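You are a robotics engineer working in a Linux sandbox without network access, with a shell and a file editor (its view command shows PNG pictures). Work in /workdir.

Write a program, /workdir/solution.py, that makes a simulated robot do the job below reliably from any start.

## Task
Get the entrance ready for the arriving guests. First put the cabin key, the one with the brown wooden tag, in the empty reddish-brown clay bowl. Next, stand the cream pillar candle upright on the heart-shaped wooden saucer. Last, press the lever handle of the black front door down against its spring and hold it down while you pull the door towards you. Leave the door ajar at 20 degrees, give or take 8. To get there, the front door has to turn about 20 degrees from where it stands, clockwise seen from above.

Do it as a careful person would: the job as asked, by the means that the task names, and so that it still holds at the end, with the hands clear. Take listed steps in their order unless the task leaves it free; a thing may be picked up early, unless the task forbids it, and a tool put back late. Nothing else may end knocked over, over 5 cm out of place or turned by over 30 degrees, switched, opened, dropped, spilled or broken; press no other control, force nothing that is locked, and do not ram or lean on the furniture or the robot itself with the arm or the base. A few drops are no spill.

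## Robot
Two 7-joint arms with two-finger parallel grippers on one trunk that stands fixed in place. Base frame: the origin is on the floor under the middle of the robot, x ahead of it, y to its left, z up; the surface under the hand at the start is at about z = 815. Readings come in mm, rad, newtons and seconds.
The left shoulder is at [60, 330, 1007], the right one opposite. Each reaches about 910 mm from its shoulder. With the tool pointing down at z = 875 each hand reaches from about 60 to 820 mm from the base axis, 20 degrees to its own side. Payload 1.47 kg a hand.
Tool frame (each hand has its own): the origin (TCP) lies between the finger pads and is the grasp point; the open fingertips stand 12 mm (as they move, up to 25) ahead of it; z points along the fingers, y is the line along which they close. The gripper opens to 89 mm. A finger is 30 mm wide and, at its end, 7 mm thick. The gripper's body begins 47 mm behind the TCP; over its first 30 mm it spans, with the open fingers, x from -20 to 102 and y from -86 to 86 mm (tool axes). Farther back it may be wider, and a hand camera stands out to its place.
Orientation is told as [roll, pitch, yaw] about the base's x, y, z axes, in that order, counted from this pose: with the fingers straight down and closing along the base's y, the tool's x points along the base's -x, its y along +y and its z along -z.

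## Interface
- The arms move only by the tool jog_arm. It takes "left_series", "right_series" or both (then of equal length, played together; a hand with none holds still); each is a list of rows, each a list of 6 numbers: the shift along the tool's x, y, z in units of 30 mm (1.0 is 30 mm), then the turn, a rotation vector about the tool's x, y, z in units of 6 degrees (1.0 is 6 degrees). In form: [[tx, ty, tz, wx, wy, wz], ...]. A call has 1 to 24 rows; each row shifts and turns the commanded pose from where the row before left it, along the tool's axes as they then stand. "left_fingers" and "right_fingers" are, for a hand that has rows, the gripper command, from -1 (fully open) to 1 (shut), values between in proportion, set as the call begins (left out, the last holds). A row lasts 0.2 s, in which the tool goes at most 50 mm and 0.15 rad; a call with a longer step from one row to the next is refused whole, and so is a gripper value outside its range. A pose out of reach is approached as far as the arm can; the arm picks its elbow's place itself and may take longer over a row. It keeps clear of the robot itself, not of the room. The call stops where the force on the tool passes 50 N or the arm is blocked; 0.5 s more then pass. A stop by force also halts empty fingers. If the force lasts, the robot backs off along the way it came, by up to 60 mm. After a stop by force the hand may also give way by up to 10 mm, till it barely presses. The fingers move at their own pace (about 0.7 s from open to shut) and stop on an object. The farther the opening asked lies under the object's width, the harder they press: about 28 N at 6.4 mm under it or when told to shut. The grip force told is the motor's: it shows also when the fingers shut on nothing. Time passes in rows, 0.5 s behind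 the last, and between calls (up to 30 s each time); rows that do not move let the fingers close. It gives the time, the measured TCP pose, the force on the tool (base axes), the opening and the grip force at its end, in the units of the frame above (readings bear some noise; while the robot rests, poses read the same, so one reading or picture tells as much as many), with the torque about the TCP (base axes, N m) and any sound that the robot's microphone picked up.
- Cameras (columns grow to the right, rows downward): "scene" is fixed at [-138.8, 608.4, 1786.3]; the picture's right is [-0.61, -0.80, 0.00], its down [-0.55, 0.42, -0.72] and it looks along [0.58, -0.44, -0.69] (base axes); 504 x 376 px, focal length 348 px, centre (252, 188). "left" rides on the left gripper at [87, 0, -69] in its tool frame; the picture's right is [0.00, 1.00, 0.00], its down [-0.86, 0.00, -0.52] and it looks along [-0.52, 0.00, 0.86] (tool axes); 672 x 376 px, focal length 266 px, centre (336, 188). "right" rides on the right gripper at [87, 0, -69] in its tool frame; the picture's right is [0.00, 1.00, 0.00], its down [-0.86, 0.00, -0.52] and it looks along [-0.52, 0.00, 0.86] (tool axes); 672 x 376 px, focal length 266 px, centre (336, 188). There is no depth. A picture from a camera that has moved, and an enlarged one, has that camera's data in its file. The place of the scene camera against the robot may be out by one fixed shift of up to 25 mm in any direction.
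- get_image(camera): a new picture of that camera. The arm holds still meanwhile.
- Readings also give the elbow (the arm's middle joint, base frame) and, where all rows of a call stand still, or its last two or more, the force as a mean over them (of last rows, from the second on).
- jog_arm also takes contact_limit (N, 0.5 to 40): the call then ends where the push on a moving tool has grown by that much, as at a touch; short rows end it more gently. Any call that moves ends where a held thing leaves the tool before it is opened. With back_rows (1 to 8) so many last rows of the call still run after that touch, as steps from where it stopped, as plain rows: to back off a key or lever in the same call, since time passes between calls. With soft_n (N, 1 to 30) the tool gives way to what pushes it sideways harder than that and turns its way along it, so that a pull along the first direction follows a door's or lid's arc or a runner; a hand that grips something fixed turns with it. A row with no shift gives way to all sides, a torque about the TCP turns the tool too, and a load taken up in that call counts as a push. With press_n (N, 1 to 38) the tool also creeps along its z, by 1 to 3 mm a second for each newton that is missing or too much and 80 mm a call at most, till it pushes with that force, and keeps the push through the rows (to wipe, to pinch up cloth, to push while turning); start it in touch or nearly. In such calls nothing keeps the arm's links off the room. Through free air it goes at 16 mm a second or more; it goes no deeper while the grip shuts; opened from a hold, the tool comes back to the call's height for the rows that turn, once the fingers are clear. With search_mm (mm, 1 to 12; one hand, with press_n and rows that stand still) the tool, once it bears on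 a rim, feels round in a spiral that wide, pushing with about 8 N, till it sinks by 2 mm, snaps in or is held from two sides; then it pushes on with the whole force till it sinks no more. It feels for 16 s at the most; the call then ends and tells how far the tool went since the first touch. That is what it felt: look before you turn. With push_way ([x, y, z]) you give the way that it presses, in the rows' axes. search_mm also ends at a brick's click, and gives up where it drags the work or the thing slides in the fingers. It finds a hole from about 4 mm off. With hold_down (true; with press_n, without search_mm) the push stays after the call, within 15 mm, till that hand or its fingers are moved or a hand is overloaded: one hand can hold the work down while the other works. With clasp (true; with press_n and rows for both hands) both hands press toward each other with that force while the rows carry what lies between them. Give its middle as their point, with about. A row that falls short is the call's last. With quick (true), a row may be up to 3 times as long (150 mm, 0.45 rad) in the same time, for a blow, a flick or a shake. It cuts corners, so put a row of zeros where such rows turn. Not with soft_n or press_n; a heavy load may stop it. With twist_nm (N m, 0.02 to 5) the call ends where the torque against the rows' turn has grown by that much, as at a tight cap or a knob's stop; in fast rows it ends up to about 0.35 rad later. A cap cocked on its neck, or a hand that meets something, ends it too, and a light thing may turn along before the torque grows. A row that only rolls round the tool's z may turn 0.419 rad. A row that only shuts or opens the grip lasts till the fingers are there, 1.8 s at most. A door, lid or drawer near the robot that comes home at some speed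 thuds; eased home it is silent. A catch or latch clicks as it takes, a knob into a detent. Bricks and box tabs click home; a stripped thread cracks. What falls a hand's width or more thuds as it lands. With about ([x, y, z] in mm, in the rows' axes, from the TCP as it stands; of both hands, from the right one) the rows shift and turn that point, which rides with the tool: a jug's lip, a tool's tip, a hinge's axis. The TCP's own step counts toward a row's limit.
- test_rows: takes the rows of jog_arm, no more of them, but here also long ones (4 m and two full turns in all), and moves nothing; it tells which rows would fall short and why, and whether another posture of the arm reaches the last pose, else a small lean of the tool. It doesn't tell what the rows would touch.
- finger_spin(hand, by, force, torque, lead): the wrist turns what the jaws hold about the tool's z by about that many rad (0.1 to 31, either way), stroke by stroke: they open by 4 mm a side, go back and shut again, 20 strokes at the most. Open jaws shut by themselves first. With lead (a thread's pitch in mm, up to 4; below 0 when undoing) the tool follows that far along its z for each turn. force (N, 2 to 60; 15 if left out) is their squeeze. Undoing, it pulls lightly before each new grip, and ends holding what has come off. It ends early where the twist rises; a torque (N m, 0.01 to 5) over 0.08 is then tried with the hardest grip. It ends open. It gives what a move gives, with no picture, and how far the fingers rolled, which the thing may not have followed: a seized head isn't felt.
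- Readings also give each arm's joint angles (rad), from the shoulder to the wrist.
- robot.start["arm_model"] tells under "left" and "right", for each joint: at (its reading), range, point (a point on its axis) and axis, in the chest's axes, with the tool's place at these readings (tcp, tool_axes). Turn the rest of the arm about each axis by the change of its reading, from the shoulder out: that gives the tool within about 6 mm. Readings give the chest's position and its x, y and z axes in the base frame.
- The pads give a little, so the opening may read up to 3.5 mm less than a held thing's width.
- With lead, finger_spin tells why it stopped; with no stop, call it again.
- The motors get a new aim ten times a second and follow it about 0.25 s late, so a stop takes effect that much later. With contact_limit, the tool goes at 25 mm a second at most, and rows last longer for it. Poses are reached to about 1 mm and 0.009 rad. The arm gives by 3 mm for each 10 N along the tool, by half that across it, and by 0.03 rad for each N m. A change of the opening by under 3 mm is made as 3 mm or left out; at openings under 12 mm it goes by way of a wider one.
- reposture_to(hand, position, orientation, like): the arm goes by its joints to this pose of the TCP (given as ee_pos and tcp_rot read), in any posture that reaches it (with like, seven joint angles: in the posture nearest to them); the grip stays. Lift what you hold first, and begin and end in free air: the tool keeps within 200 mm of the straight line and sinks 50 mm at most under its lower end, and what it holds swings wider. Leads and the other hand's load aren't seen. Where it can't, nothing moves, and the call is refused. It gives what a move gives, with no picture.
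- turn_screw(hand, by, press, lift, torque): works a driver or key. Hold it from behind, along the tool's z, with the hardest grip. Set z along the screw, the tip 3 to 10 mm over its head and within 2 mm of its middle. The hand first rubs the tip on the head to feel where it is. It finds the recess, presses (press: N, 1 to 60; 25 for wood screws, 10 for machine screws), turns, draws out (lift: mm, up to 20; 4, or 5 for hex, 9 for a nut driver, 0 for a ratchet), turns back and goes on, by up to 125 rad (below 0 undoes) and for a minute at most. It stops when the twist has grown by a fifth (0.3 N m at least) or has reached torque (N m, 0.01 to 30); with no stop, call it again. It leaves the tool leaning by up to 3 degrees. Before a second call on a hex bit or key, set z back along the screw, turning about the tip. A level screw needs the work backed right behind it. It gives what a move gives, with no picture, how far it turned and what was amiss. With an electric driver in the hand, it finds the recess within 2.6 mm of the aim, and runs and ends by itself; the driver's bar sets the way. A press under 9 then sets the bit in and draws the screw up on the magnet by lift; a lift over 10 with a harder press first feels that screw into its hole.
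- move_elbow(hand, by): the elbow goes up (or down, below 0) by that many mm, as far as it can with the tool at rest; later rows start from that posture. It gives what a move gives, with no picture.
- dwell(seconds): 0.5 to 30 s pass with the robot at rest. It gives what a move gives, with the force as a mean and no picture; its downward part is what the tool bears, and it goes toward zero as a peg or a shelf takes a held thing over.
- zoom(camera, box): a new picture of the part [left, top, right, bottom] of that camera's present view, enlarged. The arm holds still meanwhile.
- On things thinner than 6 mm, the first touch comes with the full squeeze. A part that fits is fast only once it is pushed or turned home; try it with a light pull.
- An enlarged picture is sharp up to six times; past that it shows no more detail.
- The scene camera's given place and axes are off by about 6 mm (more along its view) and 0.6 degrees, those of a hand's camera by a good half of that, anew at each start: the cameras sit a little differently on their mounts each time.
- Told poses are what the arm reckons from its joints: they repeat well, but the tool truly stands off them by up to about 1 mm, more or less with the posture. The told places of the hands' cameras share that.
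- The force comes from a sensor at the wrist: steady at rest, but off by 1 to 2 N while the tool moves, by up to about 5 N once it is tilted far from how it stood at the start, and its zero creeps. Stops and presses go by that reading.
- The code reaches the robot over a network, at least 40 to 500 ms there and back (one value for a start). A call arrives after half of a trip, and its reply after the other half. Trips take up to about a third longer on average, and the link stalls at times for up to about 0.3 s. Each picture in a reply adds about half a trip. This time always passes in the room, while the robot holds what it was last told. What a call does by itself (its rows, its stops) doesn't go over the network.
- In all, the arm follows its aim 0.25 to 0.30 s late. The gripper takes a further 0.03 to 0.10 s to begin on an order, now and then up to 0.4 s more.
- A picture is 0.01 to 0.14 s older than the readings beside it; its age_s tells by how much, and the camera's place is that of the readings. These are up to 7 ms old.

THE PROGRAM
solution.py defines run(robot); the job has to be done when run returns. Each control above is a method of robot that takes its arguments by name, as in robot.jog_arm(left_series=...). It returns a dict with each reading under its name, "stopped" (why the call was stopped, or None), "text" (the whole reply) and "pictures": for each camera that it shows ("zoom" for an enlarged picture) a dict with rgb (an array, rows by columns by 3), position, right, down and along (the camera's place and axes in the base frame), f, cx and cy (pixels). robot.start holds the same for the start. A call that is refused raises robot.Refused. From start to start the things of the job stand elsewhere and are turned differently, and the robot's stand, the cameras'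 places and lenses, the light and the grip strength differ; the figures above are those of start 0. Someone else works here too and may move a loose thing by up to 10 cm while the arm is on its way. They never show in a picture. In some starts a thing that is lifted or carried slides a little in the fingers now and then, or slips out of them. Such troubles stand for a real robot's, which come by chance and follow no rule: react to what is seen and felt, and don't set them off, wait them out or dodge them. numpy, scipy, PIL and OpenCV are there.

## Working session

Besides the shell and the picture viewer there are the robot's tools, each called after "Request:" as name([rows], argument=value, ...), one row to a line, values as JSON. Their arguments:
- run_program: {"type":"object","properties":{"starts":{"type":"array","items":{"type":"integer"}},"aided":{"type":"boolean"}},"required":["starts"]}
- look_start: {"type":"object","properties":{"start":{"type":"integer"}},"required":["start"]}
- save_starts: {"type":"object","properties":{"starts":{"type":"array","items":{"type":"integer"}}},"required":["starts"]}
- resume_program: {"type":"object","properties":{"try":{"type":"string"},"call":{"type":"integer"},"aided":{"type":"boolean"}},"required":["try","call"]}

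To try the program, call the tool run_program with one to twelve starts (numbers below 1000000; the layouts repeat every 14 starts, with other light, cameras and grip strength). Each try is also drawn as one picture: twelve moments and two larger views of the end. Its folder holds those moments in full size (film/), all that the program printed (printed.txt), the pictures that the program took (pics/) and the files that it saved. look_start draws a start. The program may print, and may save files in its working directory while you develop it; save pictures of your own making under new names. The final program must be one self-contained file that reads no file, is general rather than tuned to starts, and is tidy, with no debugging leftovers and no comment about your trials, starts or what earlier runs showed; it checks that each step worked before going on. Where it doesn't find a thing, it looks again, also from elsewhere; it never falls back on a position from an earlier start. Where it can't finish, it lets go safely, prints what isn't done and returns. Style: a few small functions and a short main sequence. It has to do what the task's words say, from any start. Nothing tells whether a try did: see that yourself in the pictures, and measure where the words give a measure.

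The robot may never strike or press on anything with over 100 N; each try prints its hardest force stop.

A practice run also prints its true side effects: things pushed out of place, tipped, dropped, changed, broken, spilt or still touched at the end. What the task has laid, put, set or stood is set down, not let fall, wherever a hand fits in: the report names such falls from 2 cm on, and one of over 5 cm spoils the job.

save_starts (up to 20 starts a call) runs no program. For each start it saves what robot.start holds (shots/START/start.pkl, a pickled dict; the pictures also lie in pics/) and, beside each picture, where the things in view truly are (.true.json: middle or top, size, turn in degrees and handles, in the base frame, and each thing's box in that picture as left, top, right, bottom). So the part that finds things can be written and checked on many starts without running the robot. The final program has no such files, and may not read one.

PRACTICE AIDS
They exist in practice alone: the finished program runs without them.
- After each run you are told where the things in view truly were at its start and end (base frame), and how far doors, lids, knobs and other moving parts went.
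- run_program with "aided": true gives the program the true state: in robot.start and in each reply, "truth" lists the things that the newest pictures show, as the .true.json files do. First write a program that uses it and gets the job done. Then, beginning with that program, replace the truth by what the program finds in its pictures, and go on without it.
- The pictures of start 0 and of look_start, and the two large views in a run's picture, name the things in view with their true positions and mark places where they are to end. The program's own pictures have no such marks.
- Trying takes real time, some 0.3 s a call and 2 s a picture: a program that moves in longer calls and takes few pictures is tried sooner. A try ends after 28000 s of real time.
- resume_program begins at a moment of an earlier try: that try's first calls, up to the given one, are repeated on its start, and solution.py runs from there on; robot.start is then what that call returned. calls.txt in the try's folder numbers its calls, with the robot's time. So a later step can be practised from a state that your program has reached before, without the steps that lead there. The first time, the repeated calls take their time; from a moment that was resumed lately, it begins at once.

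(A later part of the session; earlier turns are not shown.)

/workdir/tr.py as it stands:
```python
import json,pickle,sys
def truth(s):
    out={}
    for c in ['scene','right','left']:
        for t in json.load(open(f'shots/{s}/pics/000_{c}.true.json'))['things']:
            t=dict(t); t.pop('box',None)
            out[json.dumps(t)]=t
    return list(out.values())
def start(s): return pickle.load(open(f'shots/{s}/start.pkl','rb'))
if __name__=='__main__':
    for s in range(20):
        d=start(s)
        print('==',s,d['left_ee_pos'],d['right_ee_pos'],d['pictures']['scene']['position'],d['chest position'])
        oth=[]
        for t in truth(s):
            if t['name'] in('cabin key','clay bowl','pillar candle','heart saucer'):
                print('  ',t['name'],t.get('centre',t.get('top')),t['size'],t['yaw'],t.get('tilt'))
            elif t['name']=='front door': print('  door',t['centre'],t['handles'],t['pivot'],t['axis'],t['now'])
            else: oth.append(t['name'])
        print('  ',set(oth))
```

View /tmp/m_right.jpg

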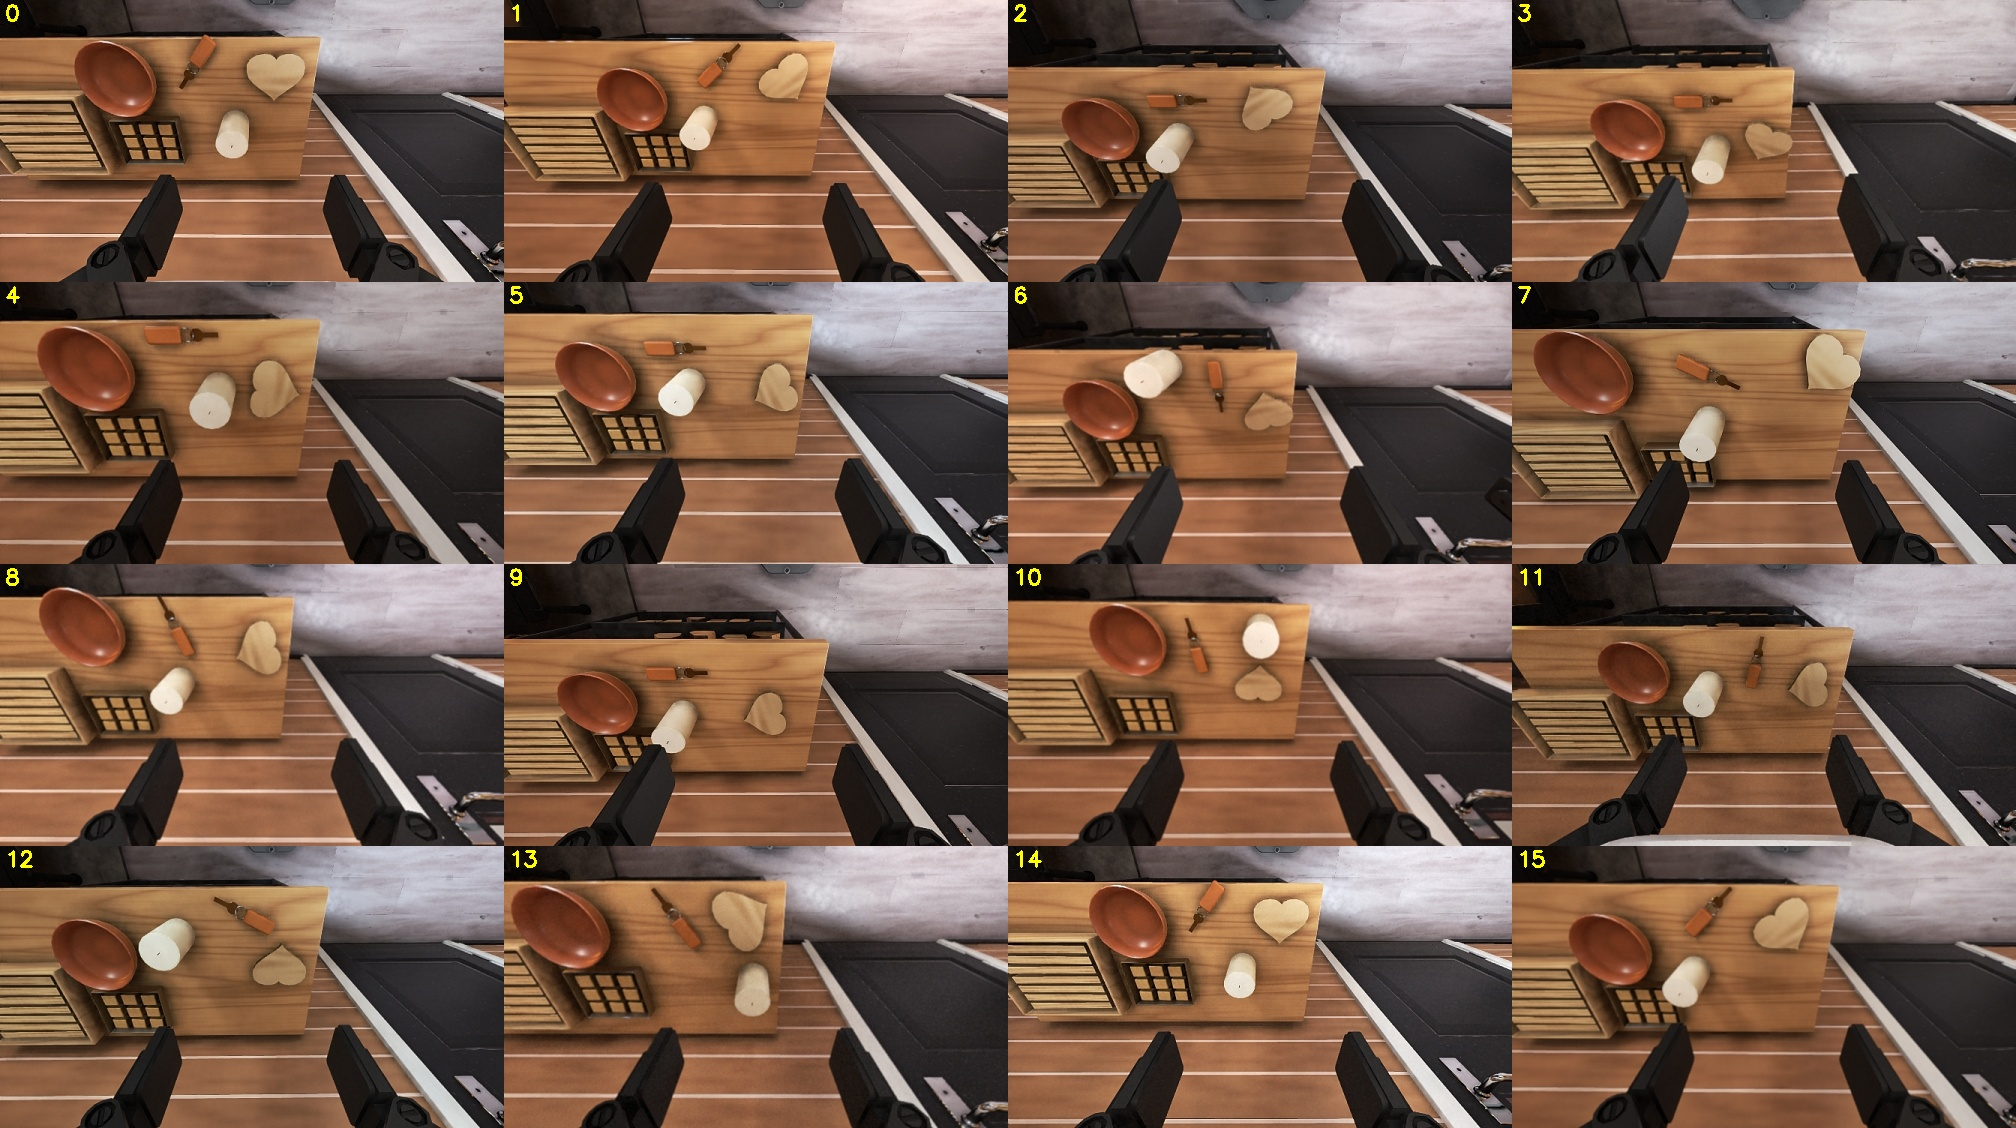

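View /tmp/m_scene.jpg

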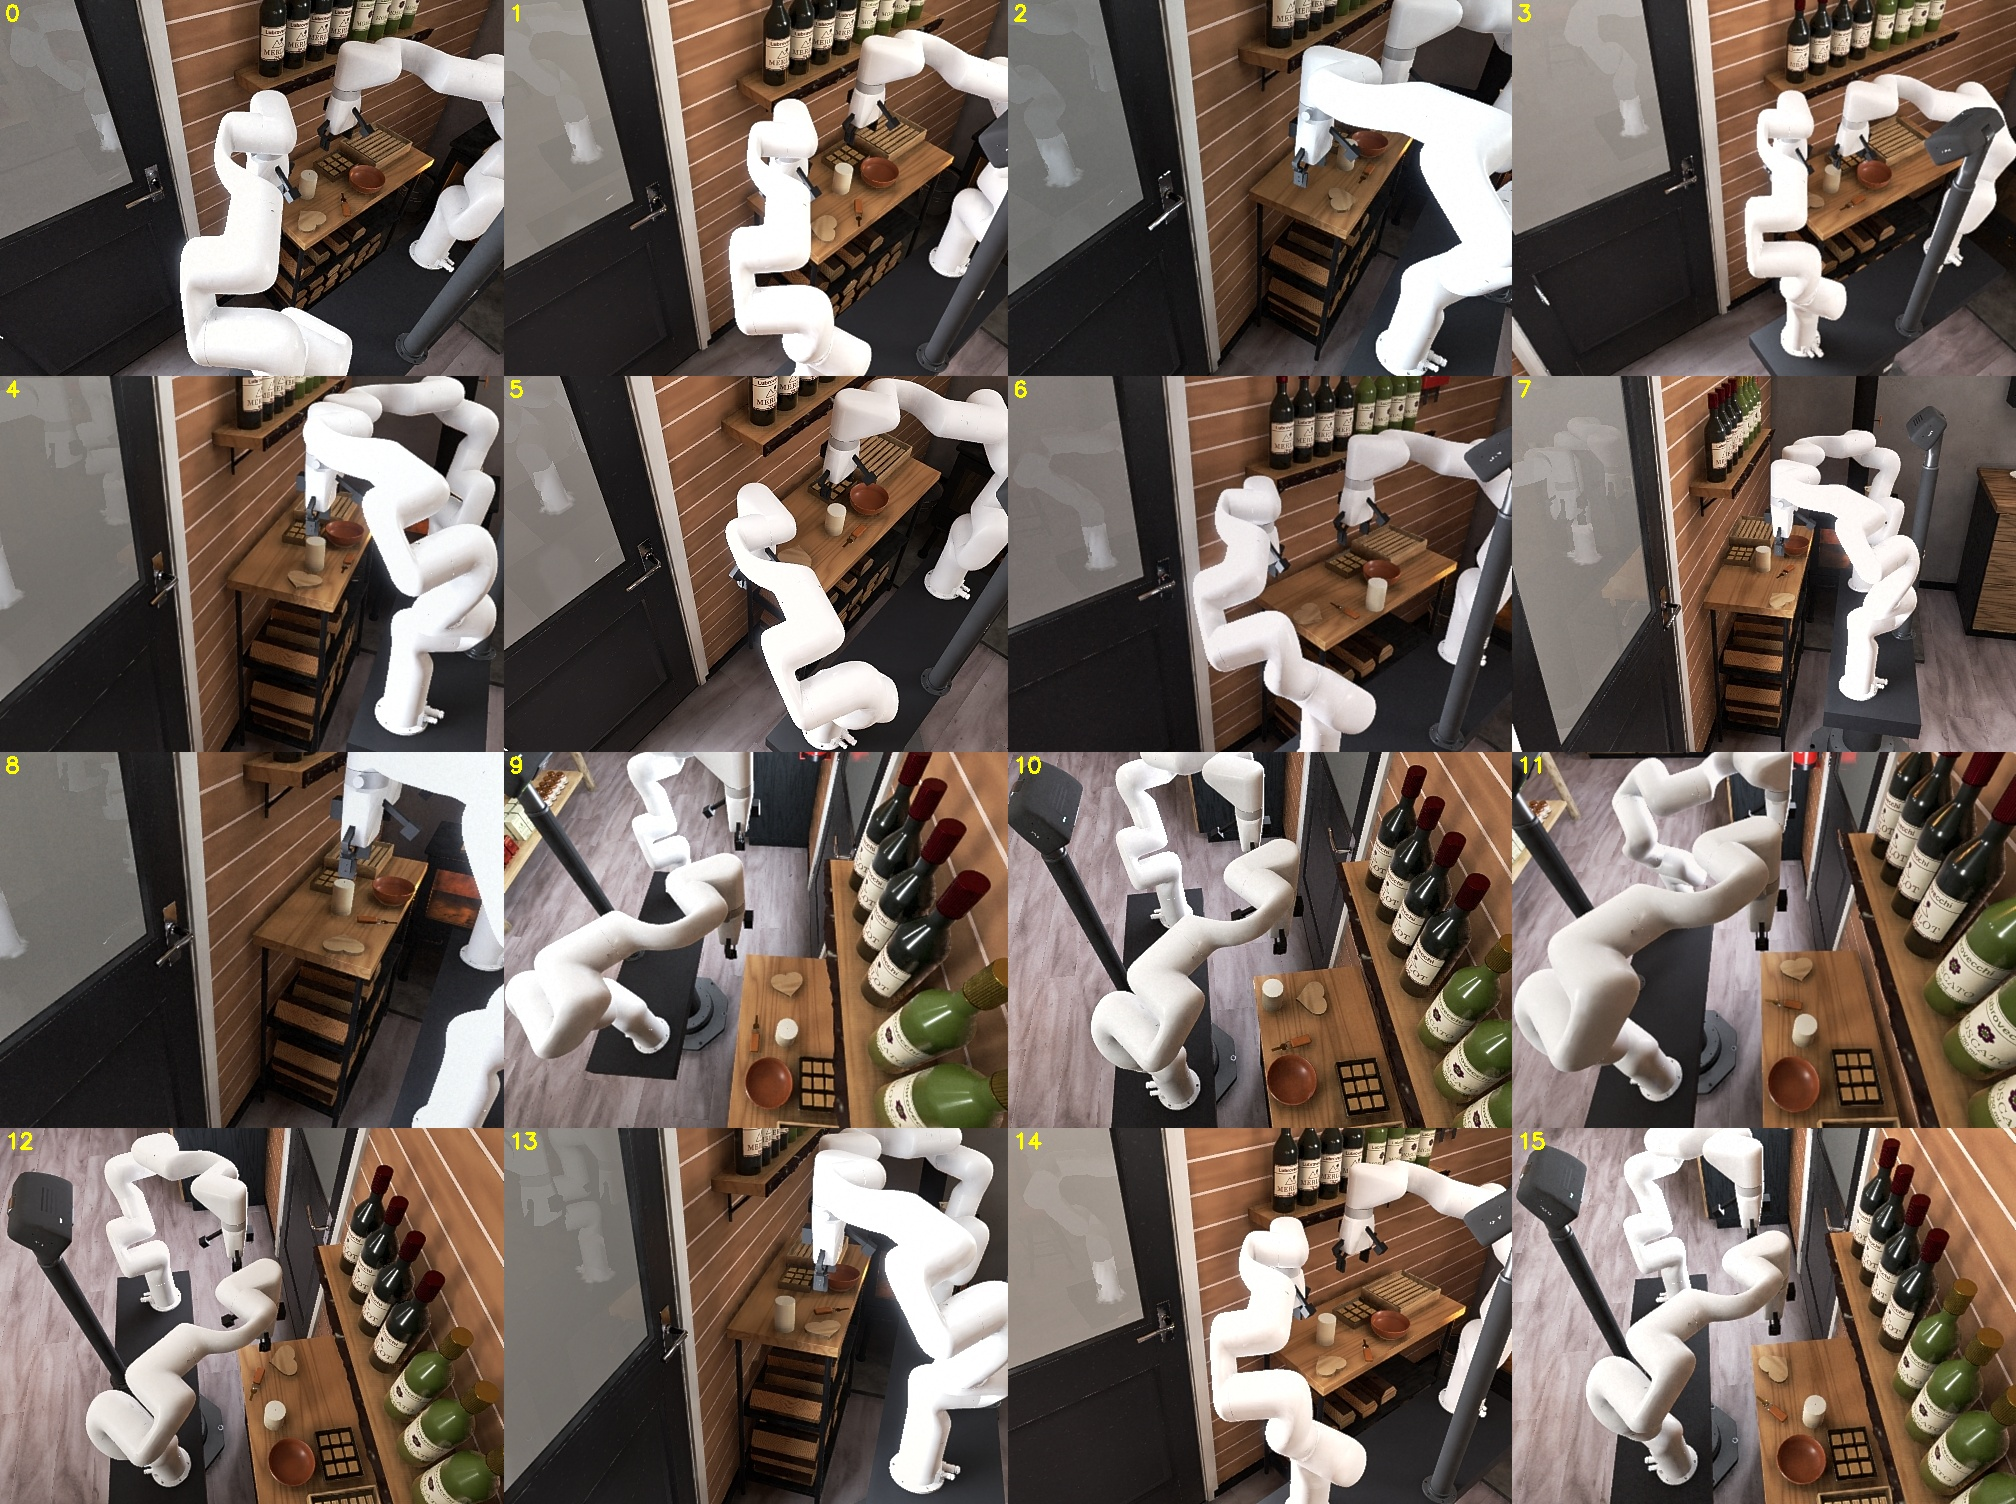

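```bash
cd /workdir; python3 -c "
from tr import *
for s in (2,8,11):
  for t in truth(s):
    if 'door' in t['name']: print(s,t)
for s in range(20):
  d=start(s); print(s,d['left_joint angles'],d['right_joint angles'],d['pictures']['right']['f'],d['pictures']['left']['f'])
import cv2,numpy as np
ims=[cv2.imread(f'shots/{s}/pics/000_left.png') for s in (2,8,9,11)]
cv2.imwrite('/tmp/a.jpg',np.vstack([np.hstack(ims[:2]),np.hstack(ims[2:])]))
ims=[cv2.resize(cv2.imread(f'shots/{s}/pics/000_right.png')[30:260,40:450],None,fx=2,fy=2,interpolation=cv2.INTER_CUBIC) for s in (0,4,6,13)]
cv2.imwrite('/tmp/b.jpg',np.vstack([np.hstack(ims[:2]),np.hstack(ims[2:])]))
"
```

```text
2 {'name': 'front door', 'centre': [722.0, 750.0, 999.0], 'handles': [[642.0, 478.0, 978.0]], 'moves': 'turns', 'axis': [0.0, 0.0, -1.0], 'pivot': [698.0, 1142.0, 1000.0], 'now': 0.0, 'shut_open': [0.0, 100.0]}
2 {'name': 'front door lever', 'centre': [722.0, 462.0, 1021.0], 'handles': [[644.0, 492.0, 1022.0]], 'moves': 'turns', 'axis': [-1.0, 0.0, 0.0], 'pivot': [702.0, 422.0, 1020.0], 'now': -0.0, 'shut_open': [0.0, 40.0]}
8 {'name': 'front door', 'centre': [722.0, 650.0, 999.0], 'handles': [[642.0, 378.0, 978.0]], 'moves': 'turns', 'axis': [0.0, 0.0, -1.0], 'pivot': [698.0, 1042.0, 1000.0], 'now': 0.0, 'shut_open': [0.0, 100.0]}
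8 {'name': 'front door lever', 'centre': [722.0, 361.0, 1021.0], 'handles': [[644.0, 392.0, 1022.0]], 'moves': 'turns', 'axis': [-1.0, 0.0, 0.0], 'pivot': [702.0, 322.0, 1020.0], 'now': -0.0, 'shut_open': [0.0, 40.0]}
11 {'name': 'front door', 'centre': [772.0, 750.0, 999.0], 'handles': [[692.0, 478.0, 978.0]], 'moves': 'turns', 'axis': [0.0, 0.0, -1.0], 'pivot': [748.0, 1142.0, 1000.0], 'now': 0.0, 'shut_open': [0.0, 100.0]}
11 {'name': 'front door lever', 'centre': [772.0, 461.0, 1021.0], 'handles': [[694.0, 492.0, 1022.0]], 'moves': 'turns', 'axis': [-1.0, 0.0, 0.0], 'pivot': [752.0, 422.0, 1020.0], 'now': -0.0, 'shut_open': [0.0, 40.0]}
0 [1.169, -0.686, -0.443, 2.009, -0.283, 1.765, -2.379] [0.752, -0.223, -0.098, 1.709, -0.023, 1.656, -2.487] 265.5 265.5
1 [1.262, -0.541, -0.504, 1.895, -0.255, 1.724, -2.361] [1.101, -0.305, -0.401, 1.627, -0.12, 1.796, -2.452] 265.5 265.5
2 [0.593, -0.492, -0.265, 2.056, -0.124, 1.564, -2.782] [0.733, -0.269, 0.082, 1.754, 0.023, 1.655, -2.327] 265.5 265.5
3 [0.965, -0.517, -0.323, 1.792, -0.166, 1.84, -2.505] [0.792, -0.232, 0.056, 1.733, 0.012, 1.639, -2.295] 265.5 265.5
4 [1.162, -0.609, -0.445, 1.96, -0.253, 1.738, -2.395] [0.709, -0.216, -0.04, 1.85, -0.009, 1.51, -2.471] 265.5 265.5
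5 [0.897, -0.56, -0.475, 2.077, -0.244, 1.573, -2.655] [0.59, -0.147, 0.072, 1.593, 0.01, 1.695, -2.478] 265.5 265.5
6 [1.463, -0.747, -0.764, 2.012, -0.496, 1.702, -2.361] [0.723, -0.244, 0.098, 1.686, 0.024, 1.698, -2.325] 265.5 265.5
7 [0.951, -0.471, -0.314, 1.88, -0.14, 1.717, -2.491] [1.082, -0.438, -0.4, 1.993, -0.164, 1.553, -2.421] 265.5 265.5
8 [0.878, -0.372, -0.25, 1.763, -0.093, 1.74, -2.512] [0.777, -0.197, -0.119, 1.616, -0.023, 1.721, -2.485] 265.5 265.5
9 [0.953, -0.405, -0.311, 1.689, -0.124, 1.836, -2.508] [1.077, -0.466, -0.394, 1.95, -0.176, 1.627, -2.433] 265.5 265.5
10 [1.225, -0.588, -0.475, 1.904, -0.262, 1.765, -2.374] [1.0, -0.276, -0.323, 1.632, -0.089, 1.77, -2.47] 265.5 265.5
11 [-1.204, -0.604, 0.822, 1.885, 0.433, 1.684, 2.714] [0.955, -0.264, -0.279, 1.684, -0.073, 1.71, -2.466] 265.5 265.5
12 [1.236, -0.679, -0.508, 2.117, -0.314, 1.639, -2.337] [0.852, -0.279, -0.19, 1.824, -0.052, 1.59, -2.475] 265.5 265.5
13 [1.213, -0.62, -0.471, 1.943, -0.271, 1.758, -2.372] [0.599, -0.178, 0.072, 1.751, 0.012, 1.567, -2.471] 265.5 265.5
14 [1.236, -0.637, -0.496, 2.025, -0.288, 1.688, -2.351] [0.7, -0.182, -0.058, 1.564, -0.01, 1.759, -2.499] 265.5 265.5
15 [1.189, -0.485, -0.454, 1.737, -0.213, 1.843, -2.419] [0.836, -0.255, -0.173, 1.777, -0.044, 1.618, -2.475] 265.5 265.5
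16 [0.99, -0.571, -0.351, 2.016, -0.187, 1.667, -2.466] [0.709, -0.147, -0.017, 1.665, -0.002, 1.621, -2.452] 265.5 265.5
17 [0.901, -0.543, -0.473, 2.051, -0.241, 1.588, -2.662] [0.707, -0.185, -0.045, 1.651, -0.009, 1.676, -2.48] 265.5 265.5
18 [0.944, -0.536, -0.318, 1.998, -0.161, 1.655, -2.489] [0.623, -0.176, 0.035, 1.663, 0.007, 1.653, -2.484] 265.5 265.5
19 [1.101, -0.614, -0.398, 1.85, -0.232, 1.859, -2.438] [0.991, -0.288, -0.323, 1.6, -0.091, 1.813, -2.484] 265.5 265.5
```

View /tmp/a.jpg

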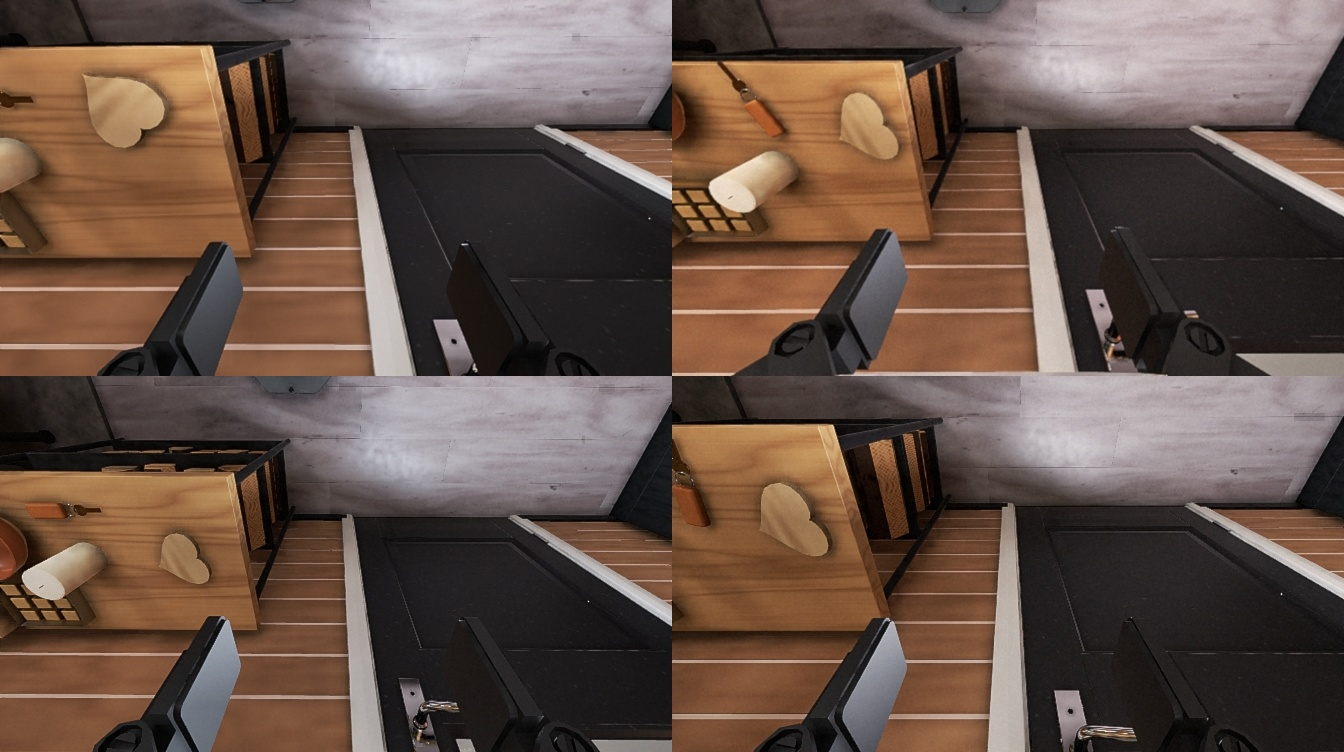

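View /tmp/b.jpg

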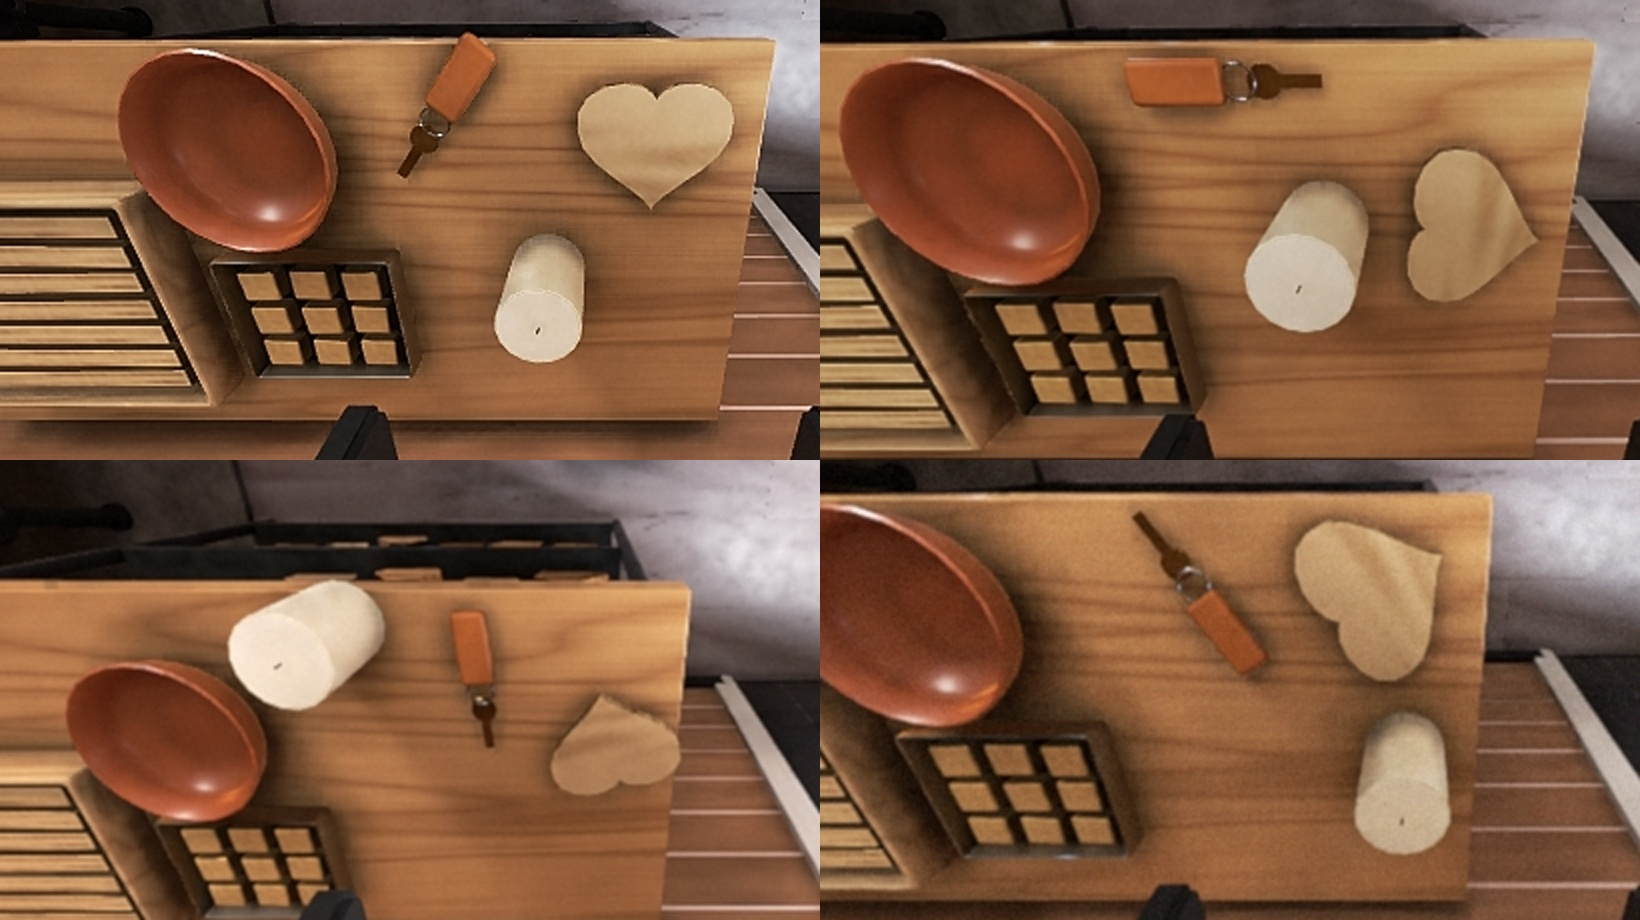

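```bash
cd /workdir; mkdir -p dev; cat > dev/kin.py <<'E'
import numpy as np, pickle
from scipy.spatial.transform import Rotation as Rot
from scipy.optimize import least_squares
M=pickle.load(open('/workdir/shots/0/start.pkl','rb'))['arm_model']
R0=np.diag([-1.,1,-1])
def fk(side,q,pts=False):
    m=M[side]; R=np.eye(3); t=np.zeros(3); P=[]
    for a,p,ax,qi in zip(m['at'],m['point'],m['axis'],q):
        p=np.array(p); P.append(R@p+t+[0,0,1007])
        r=Rot.from_rotvec(np.array(ax)*(qi-a)).as_matrix()
        t=R@(p-r@p)+t; R=R@r
    out=R@m['tcp']+t+[0,0,1007], R@np.array(m['tool_axes']).T
    return (*out,np.array(P)) if pts else out
def ik(side,p,R,q0,w=1):
    lo,hi=np.array(M[side]['range']).T
    def f(q):
        a,b=fk(side,q)
        return np.r_[a-p,300*Rot.from_matrix(b@R.T).as_rotvec(),w*(q-q0)]
    r=least_squares(f,np.clip(q0,lo+.01,hi-.01),bounds=(lo,hi))
    return r.x,np.linalg.norm(r.fun[:6])
def rot(ax,deg): return Rot.from_euler(ax,deg,degrees=True).as_matrix()
if __name__=='__main__':
    np.set_printoptions(precision=2,suppress=True,linewidth=150)
    for yaw in (90,-90):
      for tilt in (45,60):
        for px,py in((702,322),(702,422)):
            print('yaw',yaw,'tilt',tilt,px,py)
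            R=rot('y',-tilt)@rot('z',yaw)@R0
            q=np.array([0,-.3,0,1.8,0,1.6,-1.57 if yaw>0 else 1.57])
            piv=np.array([px,py,1020.]); hinge=np.array([px-4,py+720,0.]); g=piv+[-58,80,0]
            for nm,l,d,back in(('pre',0,0,150),('grip',0,0,0),('down',40,0,0),('',40,10,0),('open',40,20,0),('up',0,20,0),('back',0,20,90)):
                p=piv+rot('x',-l)@(g-back*R[:,2]-piv); p=hinge+rot('z',-d)@(p-hinge)
                q,e=ik('left',p,rot('z',-d)@rot('x',-l)@R,q)
                print('  ',nm,p.round(),q,round(e,1),fk('left',q,True)[2][3].round())
E
python3 dev/kin.py
```

```text
yaw 90 tilt 45 702 322
   pre [ 538.  402. 1126.] [ 0.02 -0.5  -0.18  2.4   0.08  0.46 -1.8 ] 0.0 [ -35.  341. 1289.]
   grip [ 644.  402. 1020.] [ 0.07 -0.01 -0.16  2.25  0.48  0.13 -2.11] 0.0 [ 108.  335. 1301.]
   down [644. 383. 969.] [-0.09  0.12 -0.17  2.15  1.51  0.68 -2.71] 0.0 [ 146.  346. 1291.]
    [530. 403. 969.] [-0.19 -0.12 -0.28  2.41  1.28  0.93 -2.8 ] 0.0 [  72.  347. 1304.]
   open [422. 441. 969.] [-0.35 -0.24 -0.45  2.5   0.96  1.24 -2.91] 0.0 [  30.  343. 1303.]
   up [ 428.  459. 1020.] [-0.42 -0.64 -0.15  2.68  0.8   0.74 -2.99] 0.0 [ -64.  282. 1273.]
   back [ 369.  481. 1084.] [-0.56 -0.82 -0.22  2.6   0.61  1.04 -2.9 ] 0.0 [ -97.  245. 1245.]
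yaw 90 tilt 45 702 422
   pre [ 538.  502. 1126.] [ 0.04 -0.42 -0.4   2.29  0.24  0.51 -2.13] 0.0 [ -14.  353. 1294.]
   grip [ 644.  502. 1020.] [ 0.02  0.06 -0.31  2.12  0.83  0.29 -2.57] 0.0 [ 128.  344. 1296.]
   down [644. 483. 969.] [-0.22  0.24 -0.28  2.01  1.4   0.9  -2.71] 0.0 [ 172.  370. 1280.]
    [530. 503. 969.] [-0.33  0.07 -0.39  2.2   1.19  1.16 -2.85] 0.0 [ 119.  371. 1296.]
   open [422. 541. 969.] [-0.48  0.05 -0.53  2.19  0.94  1.48 -3.02] 0.0 [ 102.  381. 1297.]
   up [ 428.  559. 1020.] [-0.09 -0.48 -0.67  2.47  0.59  0.76 -3.05] 0.0 [ -41.  354. 1286.]
   back [ 369.  581. 1084.] [-0.25 -0.62 -0.65  2.37  0.43  1.01 -2.96] 0.0 [ -80.  328. 1270.]
yaw 90 tilt 60 702 322
   pre [ 514.  402. 1095.] [ 0.17 -0.63 -0.36  2.74 -0.04 -0.04 -1.78] 0.0 [ -67.  371. 1273.]
   grip [ 644.  402. 1020.] [-0.08  0.07 -0.25  2.35 -0.78 -0.42 -0.99] 0.0 [ 131.  349. 1295.]
   down [644. 383. 969.] [-0.33  0.4  -0.14  2.21 -1.08 -0.9  -0.26] 0.0 [ 210.  389. 1257.]
    [530. 403. 969.] [-0.47  0.3  -0.25  2.39 -1.43 -1.14 -0.29] 0.0 [ 174.  402. 1272.]
   open [422. 441. 969.] [-0.63  0.32 -0.4   2.39 -1.81 -1.38 -0.36] 0.0 [ 159.  427. 1271.]
   up [ 428.  459. 1020.] [-0.64 -0.1  -0.37  2.5  -1.83 -1.03 -0.71] 0.0 [  64.  357. 1303.]
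   back [ 355.  486. 1065.] [-0.76 -0.22 -0.46  2.43 -2.08 -1.19 -0.56] 0.0 [  31.  335. 1303.]
yaw 90 tilt 60 702 422
   pre [ 514.  502. 1095.] [ 0.38 -0.66 -0.78  2.62 -0.04  0.04 -2.05] 0.0 [ -67.  421. 1261.]
   grip [ 644.  502. 1020.] [ 1.46 -0.46 -1.7   2.33  0.09 -0.25 -2.17] 0.0 [  97.  470. 1267.]
   down [644. 483. 969.] [ 1.43 -1.01 -1.66  2.31  0.17 -0.13 -2.1 ] 0.0 [  78.  586. 1159.]
    [530. 503. 969.] [ 0.96 -1.1  -1.52  2.5   0.08  0.25 -2.21] 0.0 [ -47.  573. 1142.]
   open [422. 541. 969.] [ 0.61 -1.18 -1.49  2.46  0.01  0.77 -2.34] 0.0 [-131.  527. 1124.]
   up [ 428.  559. 1020.] [ 0.46 -1.15 -1.26  2.6  -0.27  0.5  -2.54] 0.0 [-151.  490. 1142.]
   back [ 355.  586. 1065.] [ 0.24 -1.28 -1.12  2.53 -0.23  0.81 -2.56] 0.0 [-195.  442. 1113.]
yaw -90 tilt 45 702 322
   pre [ 538.  402. 1126.] [ 0.02 -0.5  -0.18  2.4   0.08  0.46  1.34] 0.0 [ -35.  341. 1289.]
   grip [ 644.  402. 1020.] [ 0.07 -0.01 -0.16  2.26  0.48  0.13  1.03] 0.0 [ 108.  335. 1301.]
   down [644. 383. 969.] [-0.09  0.12 -0.17  2.15  1.51  0.68  0.43] 0.0 [ 146.  346. 1291.]
    [530. 403. 969.] [-0.19 -0.12 -0.28  2.41  1.28  0.93  0.34] 0.0 [  72.  347. 1304.]
   open [422. 441. 969.] [-0.35 -0.24 -0.45  2.5   0.96  1.24  0.24] 0.0 [  30.  343. 1303.]
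   up [ 428.  459. 1020.] [-0.42 -0.64 -0.15  2.68  0.8   0.74  0.15] 0.0 [ -65.  282. 1273.]
   back [ 369.  481. 1084.] [-0.56 -0.82 -0.22  2.6   0.61  1.04  0.24] 0.0 [ -97.  245. 1245.]
yaw -90 tilt 45 702 422
   pre [ 538.  502. 1126.] [ 0.04 -0.42 -0.4   2.29  0.24  0.51  1.01] 0.0 [ -14.  353. 1294.]
   grip [ 644.  502. 1020.] [ 0.02  0.06 -0.31  2.12  0.83  0.29  0.57] 0.0 [ 128.  344. 1296.]
   down [644. 483. 969.] [-0.22  0.24 -0.28  2.01  1.4   0.89  0.43] 0.0 [ 172.  370. 1280.]
    [530. 503. 969.] [-0.33  0.07 -0.39  2.2   1.19  1.16  0.29] 0.0 [ 119.  371. 1296.]
   open [422. 541. 969.] [-0.48  0.05 -0.53  2.19  0.94  1.48  0.12] 0.0 [ 102.  381. 1297.]
   up [ 428.  559. 1020.] [-0.51 -0.38 -0.31  2.45  0.81  0.88 -0.07] 0.0 [  -2.  314. 1298.]
   back [ 369.  581. 1084.] [-0.61 -0.5  -0.37  2.35  0.65  1.12  0.01] 0.0 [ -31.  289. 1287.]
yaw -90 tilt 60 702 322
   pre [ 514.  402. 1095.] [ 0.17 -0.63 -0.36  2.74 -0.04 -0.04  1.37] 0.0 [ -67.  371. 1273.]
   grip [ 644.  402. 1020.] [-0.08  0.07 -0.25  2.35 -0.78 -0.42  2.15] 0.0 [ 131.  349. 1295.]
   down [644. 383. 969.] [-0.33  0.4  -0.14  2.21 -1.08 -0.9   2.88] 0.0 [ 210.  389. 1257.]
    [530. 403. 969.] [-0.47  0.3  -0.25  2.39 -1.43 -1.14  2.86] 0.0 [ 174.  402. 1272.]
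   open [422. 441. 969.] [-0.63  0.32 -0.4   2.39 -1.81 -1.38  2.79] 0.0 [ 159.  427. 1271.]
   up [ 428.  459. 1020.] [-0.64 -0.1  -0.37  2.5  -1.83 -1.03  2.43] 0.0 [  64.  357. 1303.]
   back [ 355.  486. 1065.] [-0.76 -0.22 -0.46  2.43 -2.08 -1.19  2.58] 0.0 [  31.  335. 1303.]
yaw -90 tilt 60 702 422
   pre [ 514.  502. 1095.] [ 0.38 -0.66 -0.78  2.62 -0.04  0.04  1.09] 0.0 [ -67.  421. 1261.]
   grip [ 644.  502. 1020.] [ 1.46 -0.46 -1.7   2.33  0.09 -0.25  0.97] 0.0 [  97.  470. 1267.]
   down [644. 483. 969.] [ 1.43 -1.01 -1.66  2.31  0.17 -0.13  1.04] 0.0 [  78.  586. 1159.]
    [530. 503. 969.] [ 0.96 -1.1  -1.52  2.5   0.08  0.25  0.93] 0.0 [ -47.  572. 1143.]
   open [422. 541. 969.] [ 0.61 -1.18 -1.49  2.46  0.01  0.77  0.81] 0.0 [-131.  526. 1124.]
   up [ 428.  559. 1020.] [ 0.46 -1.15 -1.26  2.6  -0.27  0.5   0.6 ] 0.0 [-151.  490. 1142.]
   back [ 355.  586. 1065.] [ 0.24 -1.28 -1.12  2.53 -0.23  0.81  0.58] 0.0 [-195.  441. 1113.]
```

```bash
cd /workdir; cat > dev/lib.py <<'E'
import numpy as np, cv2, pickle, json
from scipy.spatial.transform import Rotation
np.set_printoptions(precision=2, suppress=True, linewidth=160)
DOWN = np.diag([-1.0, 1.0, -1.0])
def rot(axis, deg): return Rotation.from_euler(axis, deg, degrees=True).as_matrix()
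class Arm:
    def __init__(s, robot, side): s.robot, s.side, s.last = robot, side, robot.start
    def read(s, n): return np.array(s.last[f"{s.side}_{n}"])
    @property
    def pos(s): return s.read("ee_pos")
    @property
    def axes(s): return Rotation.from_euler("xyz", s.read("tcp_rot")).as_matrix() @ DOWN
    def jog(s, rows, width=None, **k):
        if width is not None: k[f"{s.side}_fingers"] = float(np.clip(1 - 2 * width / 89, -1, 1))
        s.last = s.robot.jog_arm(**{f"{s.side}_series": np.asarray(rows, float).tolist()}, **k)
        s.show(); return s.last["stopped"]
    def show(s): print(s.last['t'], s.side, s.pos, s.read('tcp_rot'), 'F', s.read('wrist_force'), 'T', s.read('wrist_torque'), 'w', s.read('grip_width'), s.read('gripper_force'), 'q', s.read('joint angles'), s.last['stopped'])
    def rows(s, poses, step=35, turn=7):
        p, R = s.pos, s.axes; rows = []
        for q, Q in poses:
            q = np.array(q, float); w = Rotation.from_matrix(R.T @ Q).as_rotvec()
            n = int(max(1, np.ceil(np.linalg.norm(q - p) / step), np.ceil(np.degrees(np.linalg.norm(w)) / turn)))
            for _ in range(n):
                rows.append(np.r_[R.T @ (q - p) / n / 30, np.degrees(w) / n / 6]); R = R @ Rotation.from_rotvec(w / n).as_matrix()
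            p = q
        return rows
    def follow(s, poses, step=35, turn=7, **k):
        rows = s.rows(poses, step, turn)
        for i in range(0, len(rows), 24):
            r = s.jog(rows[i:i + 24], **k)
            if r: return r
    def go(s, p, R=None, **k): return s.follow([(p, s.axes if R is None else R)], **k)
    def repost(s, p, R, like):
        s.last = s.robot.reposture_to(hand=s.side, position=list(map(float,p)), orientation=Rotation.from_matrix(R @ DOWN).as_euler('xyz').tolist(), like=like); s.show()
    def look(s):
        r = s.robot.get_image(camera=s.side); s.truth = r.get('truth'); return r["pictures"][s.side]
    def grip(s, w, n=4): return s.jog(np.zeros((n, 6)), width=w)
E
cat > dev/ex1.py <<'E'
def run(robot):
    L=Arm(robot,'left')
    R=rot('y',-35)@rot('z',-90)@DOWN
    L.repost([420,480,1150],rot('z',35)@R,[0,-.5,-.2,2.2,0,.9,1.3]); print(L.last['text'],L.last.keys())
    L.look()
    L.go([420,330,1150]); print(L.last['text'],L.last.keys(),L.last['pictures'].keys()); L.look()
    L.go([520,400,1100]); L.look()
    piv=np.array([702,372,1020.]); hinge=np.array([698,1092,0.]); g=piv+[-58,80,1]
    L.go(g-100*R[:,2],R); L.look()
    L.go(g-50*R[:,2],R,width=55); L.look()
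    L.go(g,R,contact_limit=6); print(L.last['text']); L.look()
    L.grip(0); print(L.last['text']); L.look()
    def pose(l,d,back=0):
        p=piv+rot('x',-l)@(g-back*R[:,2]-piv); return hinge+rot('z',-d)@(p-hinge), rot('z',-d)@rot('x',-l)@R
    for l in (10,20,30,35,38): L.follow([pose(l-2,0),pose(l,0),pose(l,0),pose(l,0)],step=5,turn=3); print(L.last['text'].split('\n')[-2:])
    L.look(); print(L.truth)
    for d in (1,2,4,8,12,16,20): L.follow([pose(38,d),pose(38,d),pose(38,d)],step=8,turn=3)
    L.look(); print(L.truth)
    L.follow([pose(l,20) for l in range(36,-1,-3)],step=8); L.grip(55); L.go(*pose(0,20,100)); L.look(); print(L.truth)
    robot.dwell(seconds=10); L.look(); print(L.truth)
E
cat dev/lib.py dev/ex1.py > solution.py
```

```text
(no output)
```

Request:
run_program(starts=[0], aided=true)

```text
start 0: the program ran to its end; ended at 57 s after 34 calls; force stops 0; side effects: none; picture: runs/002_start0/film.png
truly, at the start (base frame, mm): cabin key middle [367.0, -211.0, 822.0], turned -39.0 degrees; clay bowl top [389.0, -350.0, 819.0], turned 90.0 degrees; pillar candle middle [498.0, -136.0, 865.0], turned 104.0 degrees; heart saucer middle [394.0, -50.0, 821.0], turned 90.0 degrees; front door middle [722.0, 700.0, 999.0], turned to 0.0 degrees (shut 0.0, open 100.0); red wine bottle middle [620.0, -120.0, 1450.0], turned -94.0 degrees; red wine bottle middle [620.0, -30.0, 1450.0], turned -94.0 degrees; red wine bottle middle [620.0, -210.0, 1450.0], turned -102.0 degrees; red wine bottle middle [620.0, -300.0, 1450.0], turned -96.0 degrees; wax firelighter middle [505.0, -295.0, 829.0], turned -89.0 degrees; clay bowl middle [389.0, -350.0, 843.0], turned 90.0 degrees; wax firelighter middle [539.0, -295.0, 829.0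], turned -91.0 degrees; wax firelighter middle [504.0, -340.0, 829.0], turned -91.0 degrees; wax firelighter middle [575.0, -294.0, 829.0], turned -92.0 degrees; wax firelighter middle [540.0, -339.0, 829.0], turned -89.0 degrees; firelighter tin middle [539.0, -340.0, 830.0], turned -90.0 degrees
truly, at the end (base frame, mm): cabin key middle [367.0, -211.0, 822.0], turned -39.0 degrees; clay bowl top [389.0, -350.0, 819.0], turned 90.0 degrees; pillar candle middle [498.0, -136.0, 865.0], turned 104.0 degrees; heart saucer middle [394.0, -50.0, 821.0], turned 90.0 degrees; front door middle [586.0, 716.0, 999.0], turned to 20.1 degrees (shut 0.0, open 100.0); front door lever middle [487.0, 444.0, 1021.0], turned to -0.0 degrees (shut 0.0, open 40.0); red wine bottle middle [620.0, -120.0, 1450.0], turned -94.0 degrees; red wine bottle middle [620.0, -30.0, 1450.0], turned -94.0 degrees; red wine bottle middle [620.0, -210.0, 1450.0], turned -102.0 degrees; red wine bottle middle [620.0, -300.0, 1450.0], turned -96.0 degrees; wax firelighter middle [505.0, -295.0, 829.0], turned -89.0 degrees; clay bowl middle [389.0, -350.0, 843.0], turned 90.0 degrees; wax firelighter middle [539.0, -295.0, 829.0], turned -91.0 degrees; wax firelighter middle [504.0, -340.0, 829.0], turned -91.0 degrees; wax firelighter middle [575.0, -294.0, 829.0], turned -92.0 degrees; wax firelighter middle [540.0, -339.0, 829.0], turned -89.0 degrees
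truly, parts that move: front door turns from 0 (shut) to 100 (open) degrees: 0 at the start, 0 to 20.1 on the way, 20.1 at the end; front door lever turns from 0 (shut) to 40 (open) degrees: -0 at the start, -0 to 37.9 on the way, -0 at the end
ze': [32.0, 28.0, 20.0], 'yaw': -89.0, 'tilt': 0, 'foot_top_z': [819.0, 839.0]}]
[{'name': 'cabin key', 'centre': [367.0, -211.0, 822.0], 'size': [120.0, 28.0, 14.0], 'yaw': -39.0, 'tilt': 0, 'foot_top_z': [815.0, 829.0]}, {'name': 'clay bowl', 'top': [389.0, -350.0, 819.0], 'size': [61.0, 61.0], 'yaw': 90.0}, {'name': 'pillar candle', 'centre': [498.0, -136.0, 865.0], 'size': [64.0, 64.0, 100.0], 'yaw': 104.0, 'tilt': 0, 'foot_top_z': [815.0, 915.0]}, {'name': 'heart saucer', 'centre': [394.0, -50.0, 821.0], 'size': [116.0, 95.0, 12.0], 'yaw': 90.0, 'tilt': 0, 'foot_top_z': [815.0, 827.0]}, {'name': 'front door', 'centre': [586.0, 716.0, 999.0], 'handles': [[418.0, 487.0, 978.0]], 'moves': 'turns', 'axis': [0.0, 0.0, -1.0], 'pivot': [698.0, 1092.0, 1000.0], 'now': 20.1, 'shut_open': [0.0, 100.0]}, {'name': 'front door lever', 'centre': [487.0, 444.0, 1021.0], 'handles': [[424.0, 500.0, 1022.0]], 'moves': 'turns', 'axis': [-0.94, 0.34, 0.0], 'pivot': [455.0, 414.0, 1020.0], 'now': -0.0, 'shut_open': [0.0, 40.0]}, {'name': 'red wine bottle', 'centre': [620.0, -120.0, 1450.0], 'size': [74.0, 74.0, 300.0], 'yaw': -94.0, 'tilt': 0, 'foot_top_z': [1300.0, 1600.0]}, {'name': 'red wine bottle', 'centre': [620.0, -30.0, 1450.0], 'size': [74.0, 74.0, 300.0], 'yaw': -94.0, 'tilt': 0, 'foot_top_z': [1300.0, 1600.0]}, {'name': 'red wine bottle', 'centre': [620.0, -210.0, 1450.0], 'size': [74.0, 74.0, 300.0], 'yaw': -102.0, 'tilt': 0, 'foot_top_z': [1300.0, 1600.0]}, {'name': 'red wine bottle', 'centre': [620.0, -300.0, 1450.0], 'size': [74.0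, 74.0, 300.0], 'yaw': -96.0, 'tilt': 0, 'foot_top_z': [1300.0, 1600.0]}, {'name': 'wax firelighter', 'centre': [505.0, -295.0, 829.0], 'size': [32.0, 28.0, 20.0], 'yaw': -89.0, 'tilt': 0, 'foot_top_z': [819.0, 839.0]}, {'name': 'clay bowl', 'centre': [389.0, -350.0, 843.0], 'size': [140.0, 133.0, 56.0], 'yaw': 90.0, 'tilt': 0, 'foot_top_z': [815.0, 871.0]}, {'name': 'wax firelighter', 'centre': [539.0, -295.0, 829.0], 'size': [32.0, 28.0, 20.0], 'yaw': -91.0, 'tilt': 0, 'foot_top_z': [819.0, 839.0]}, {'name': 'wax firelighter', 'centre': [504.0, -340.0, 829.0], 'size': [32.0, 28.0, 20.0], 'yaw': -91.0, 'tilt': 0, 'foot_top_z': [819.0, 839.0]}, {'name': 'wax firelighter', 'centre': [575.0, -294.0, 829.0], 'size': [32.0, 28.0, 20.0], 'yaw': -92.0, 'tilt': 0, 'foot_top_z': [819.0, 839.0]}, {'name': 'wax firelighter', 'centre': [540.0, -339.0, 829.0], 'size': [32.0, 28.0, 20.0], 'yaw': -89.0, 'tilt': 0, 'foot_top_z': [819.0, 839.0]}]
```

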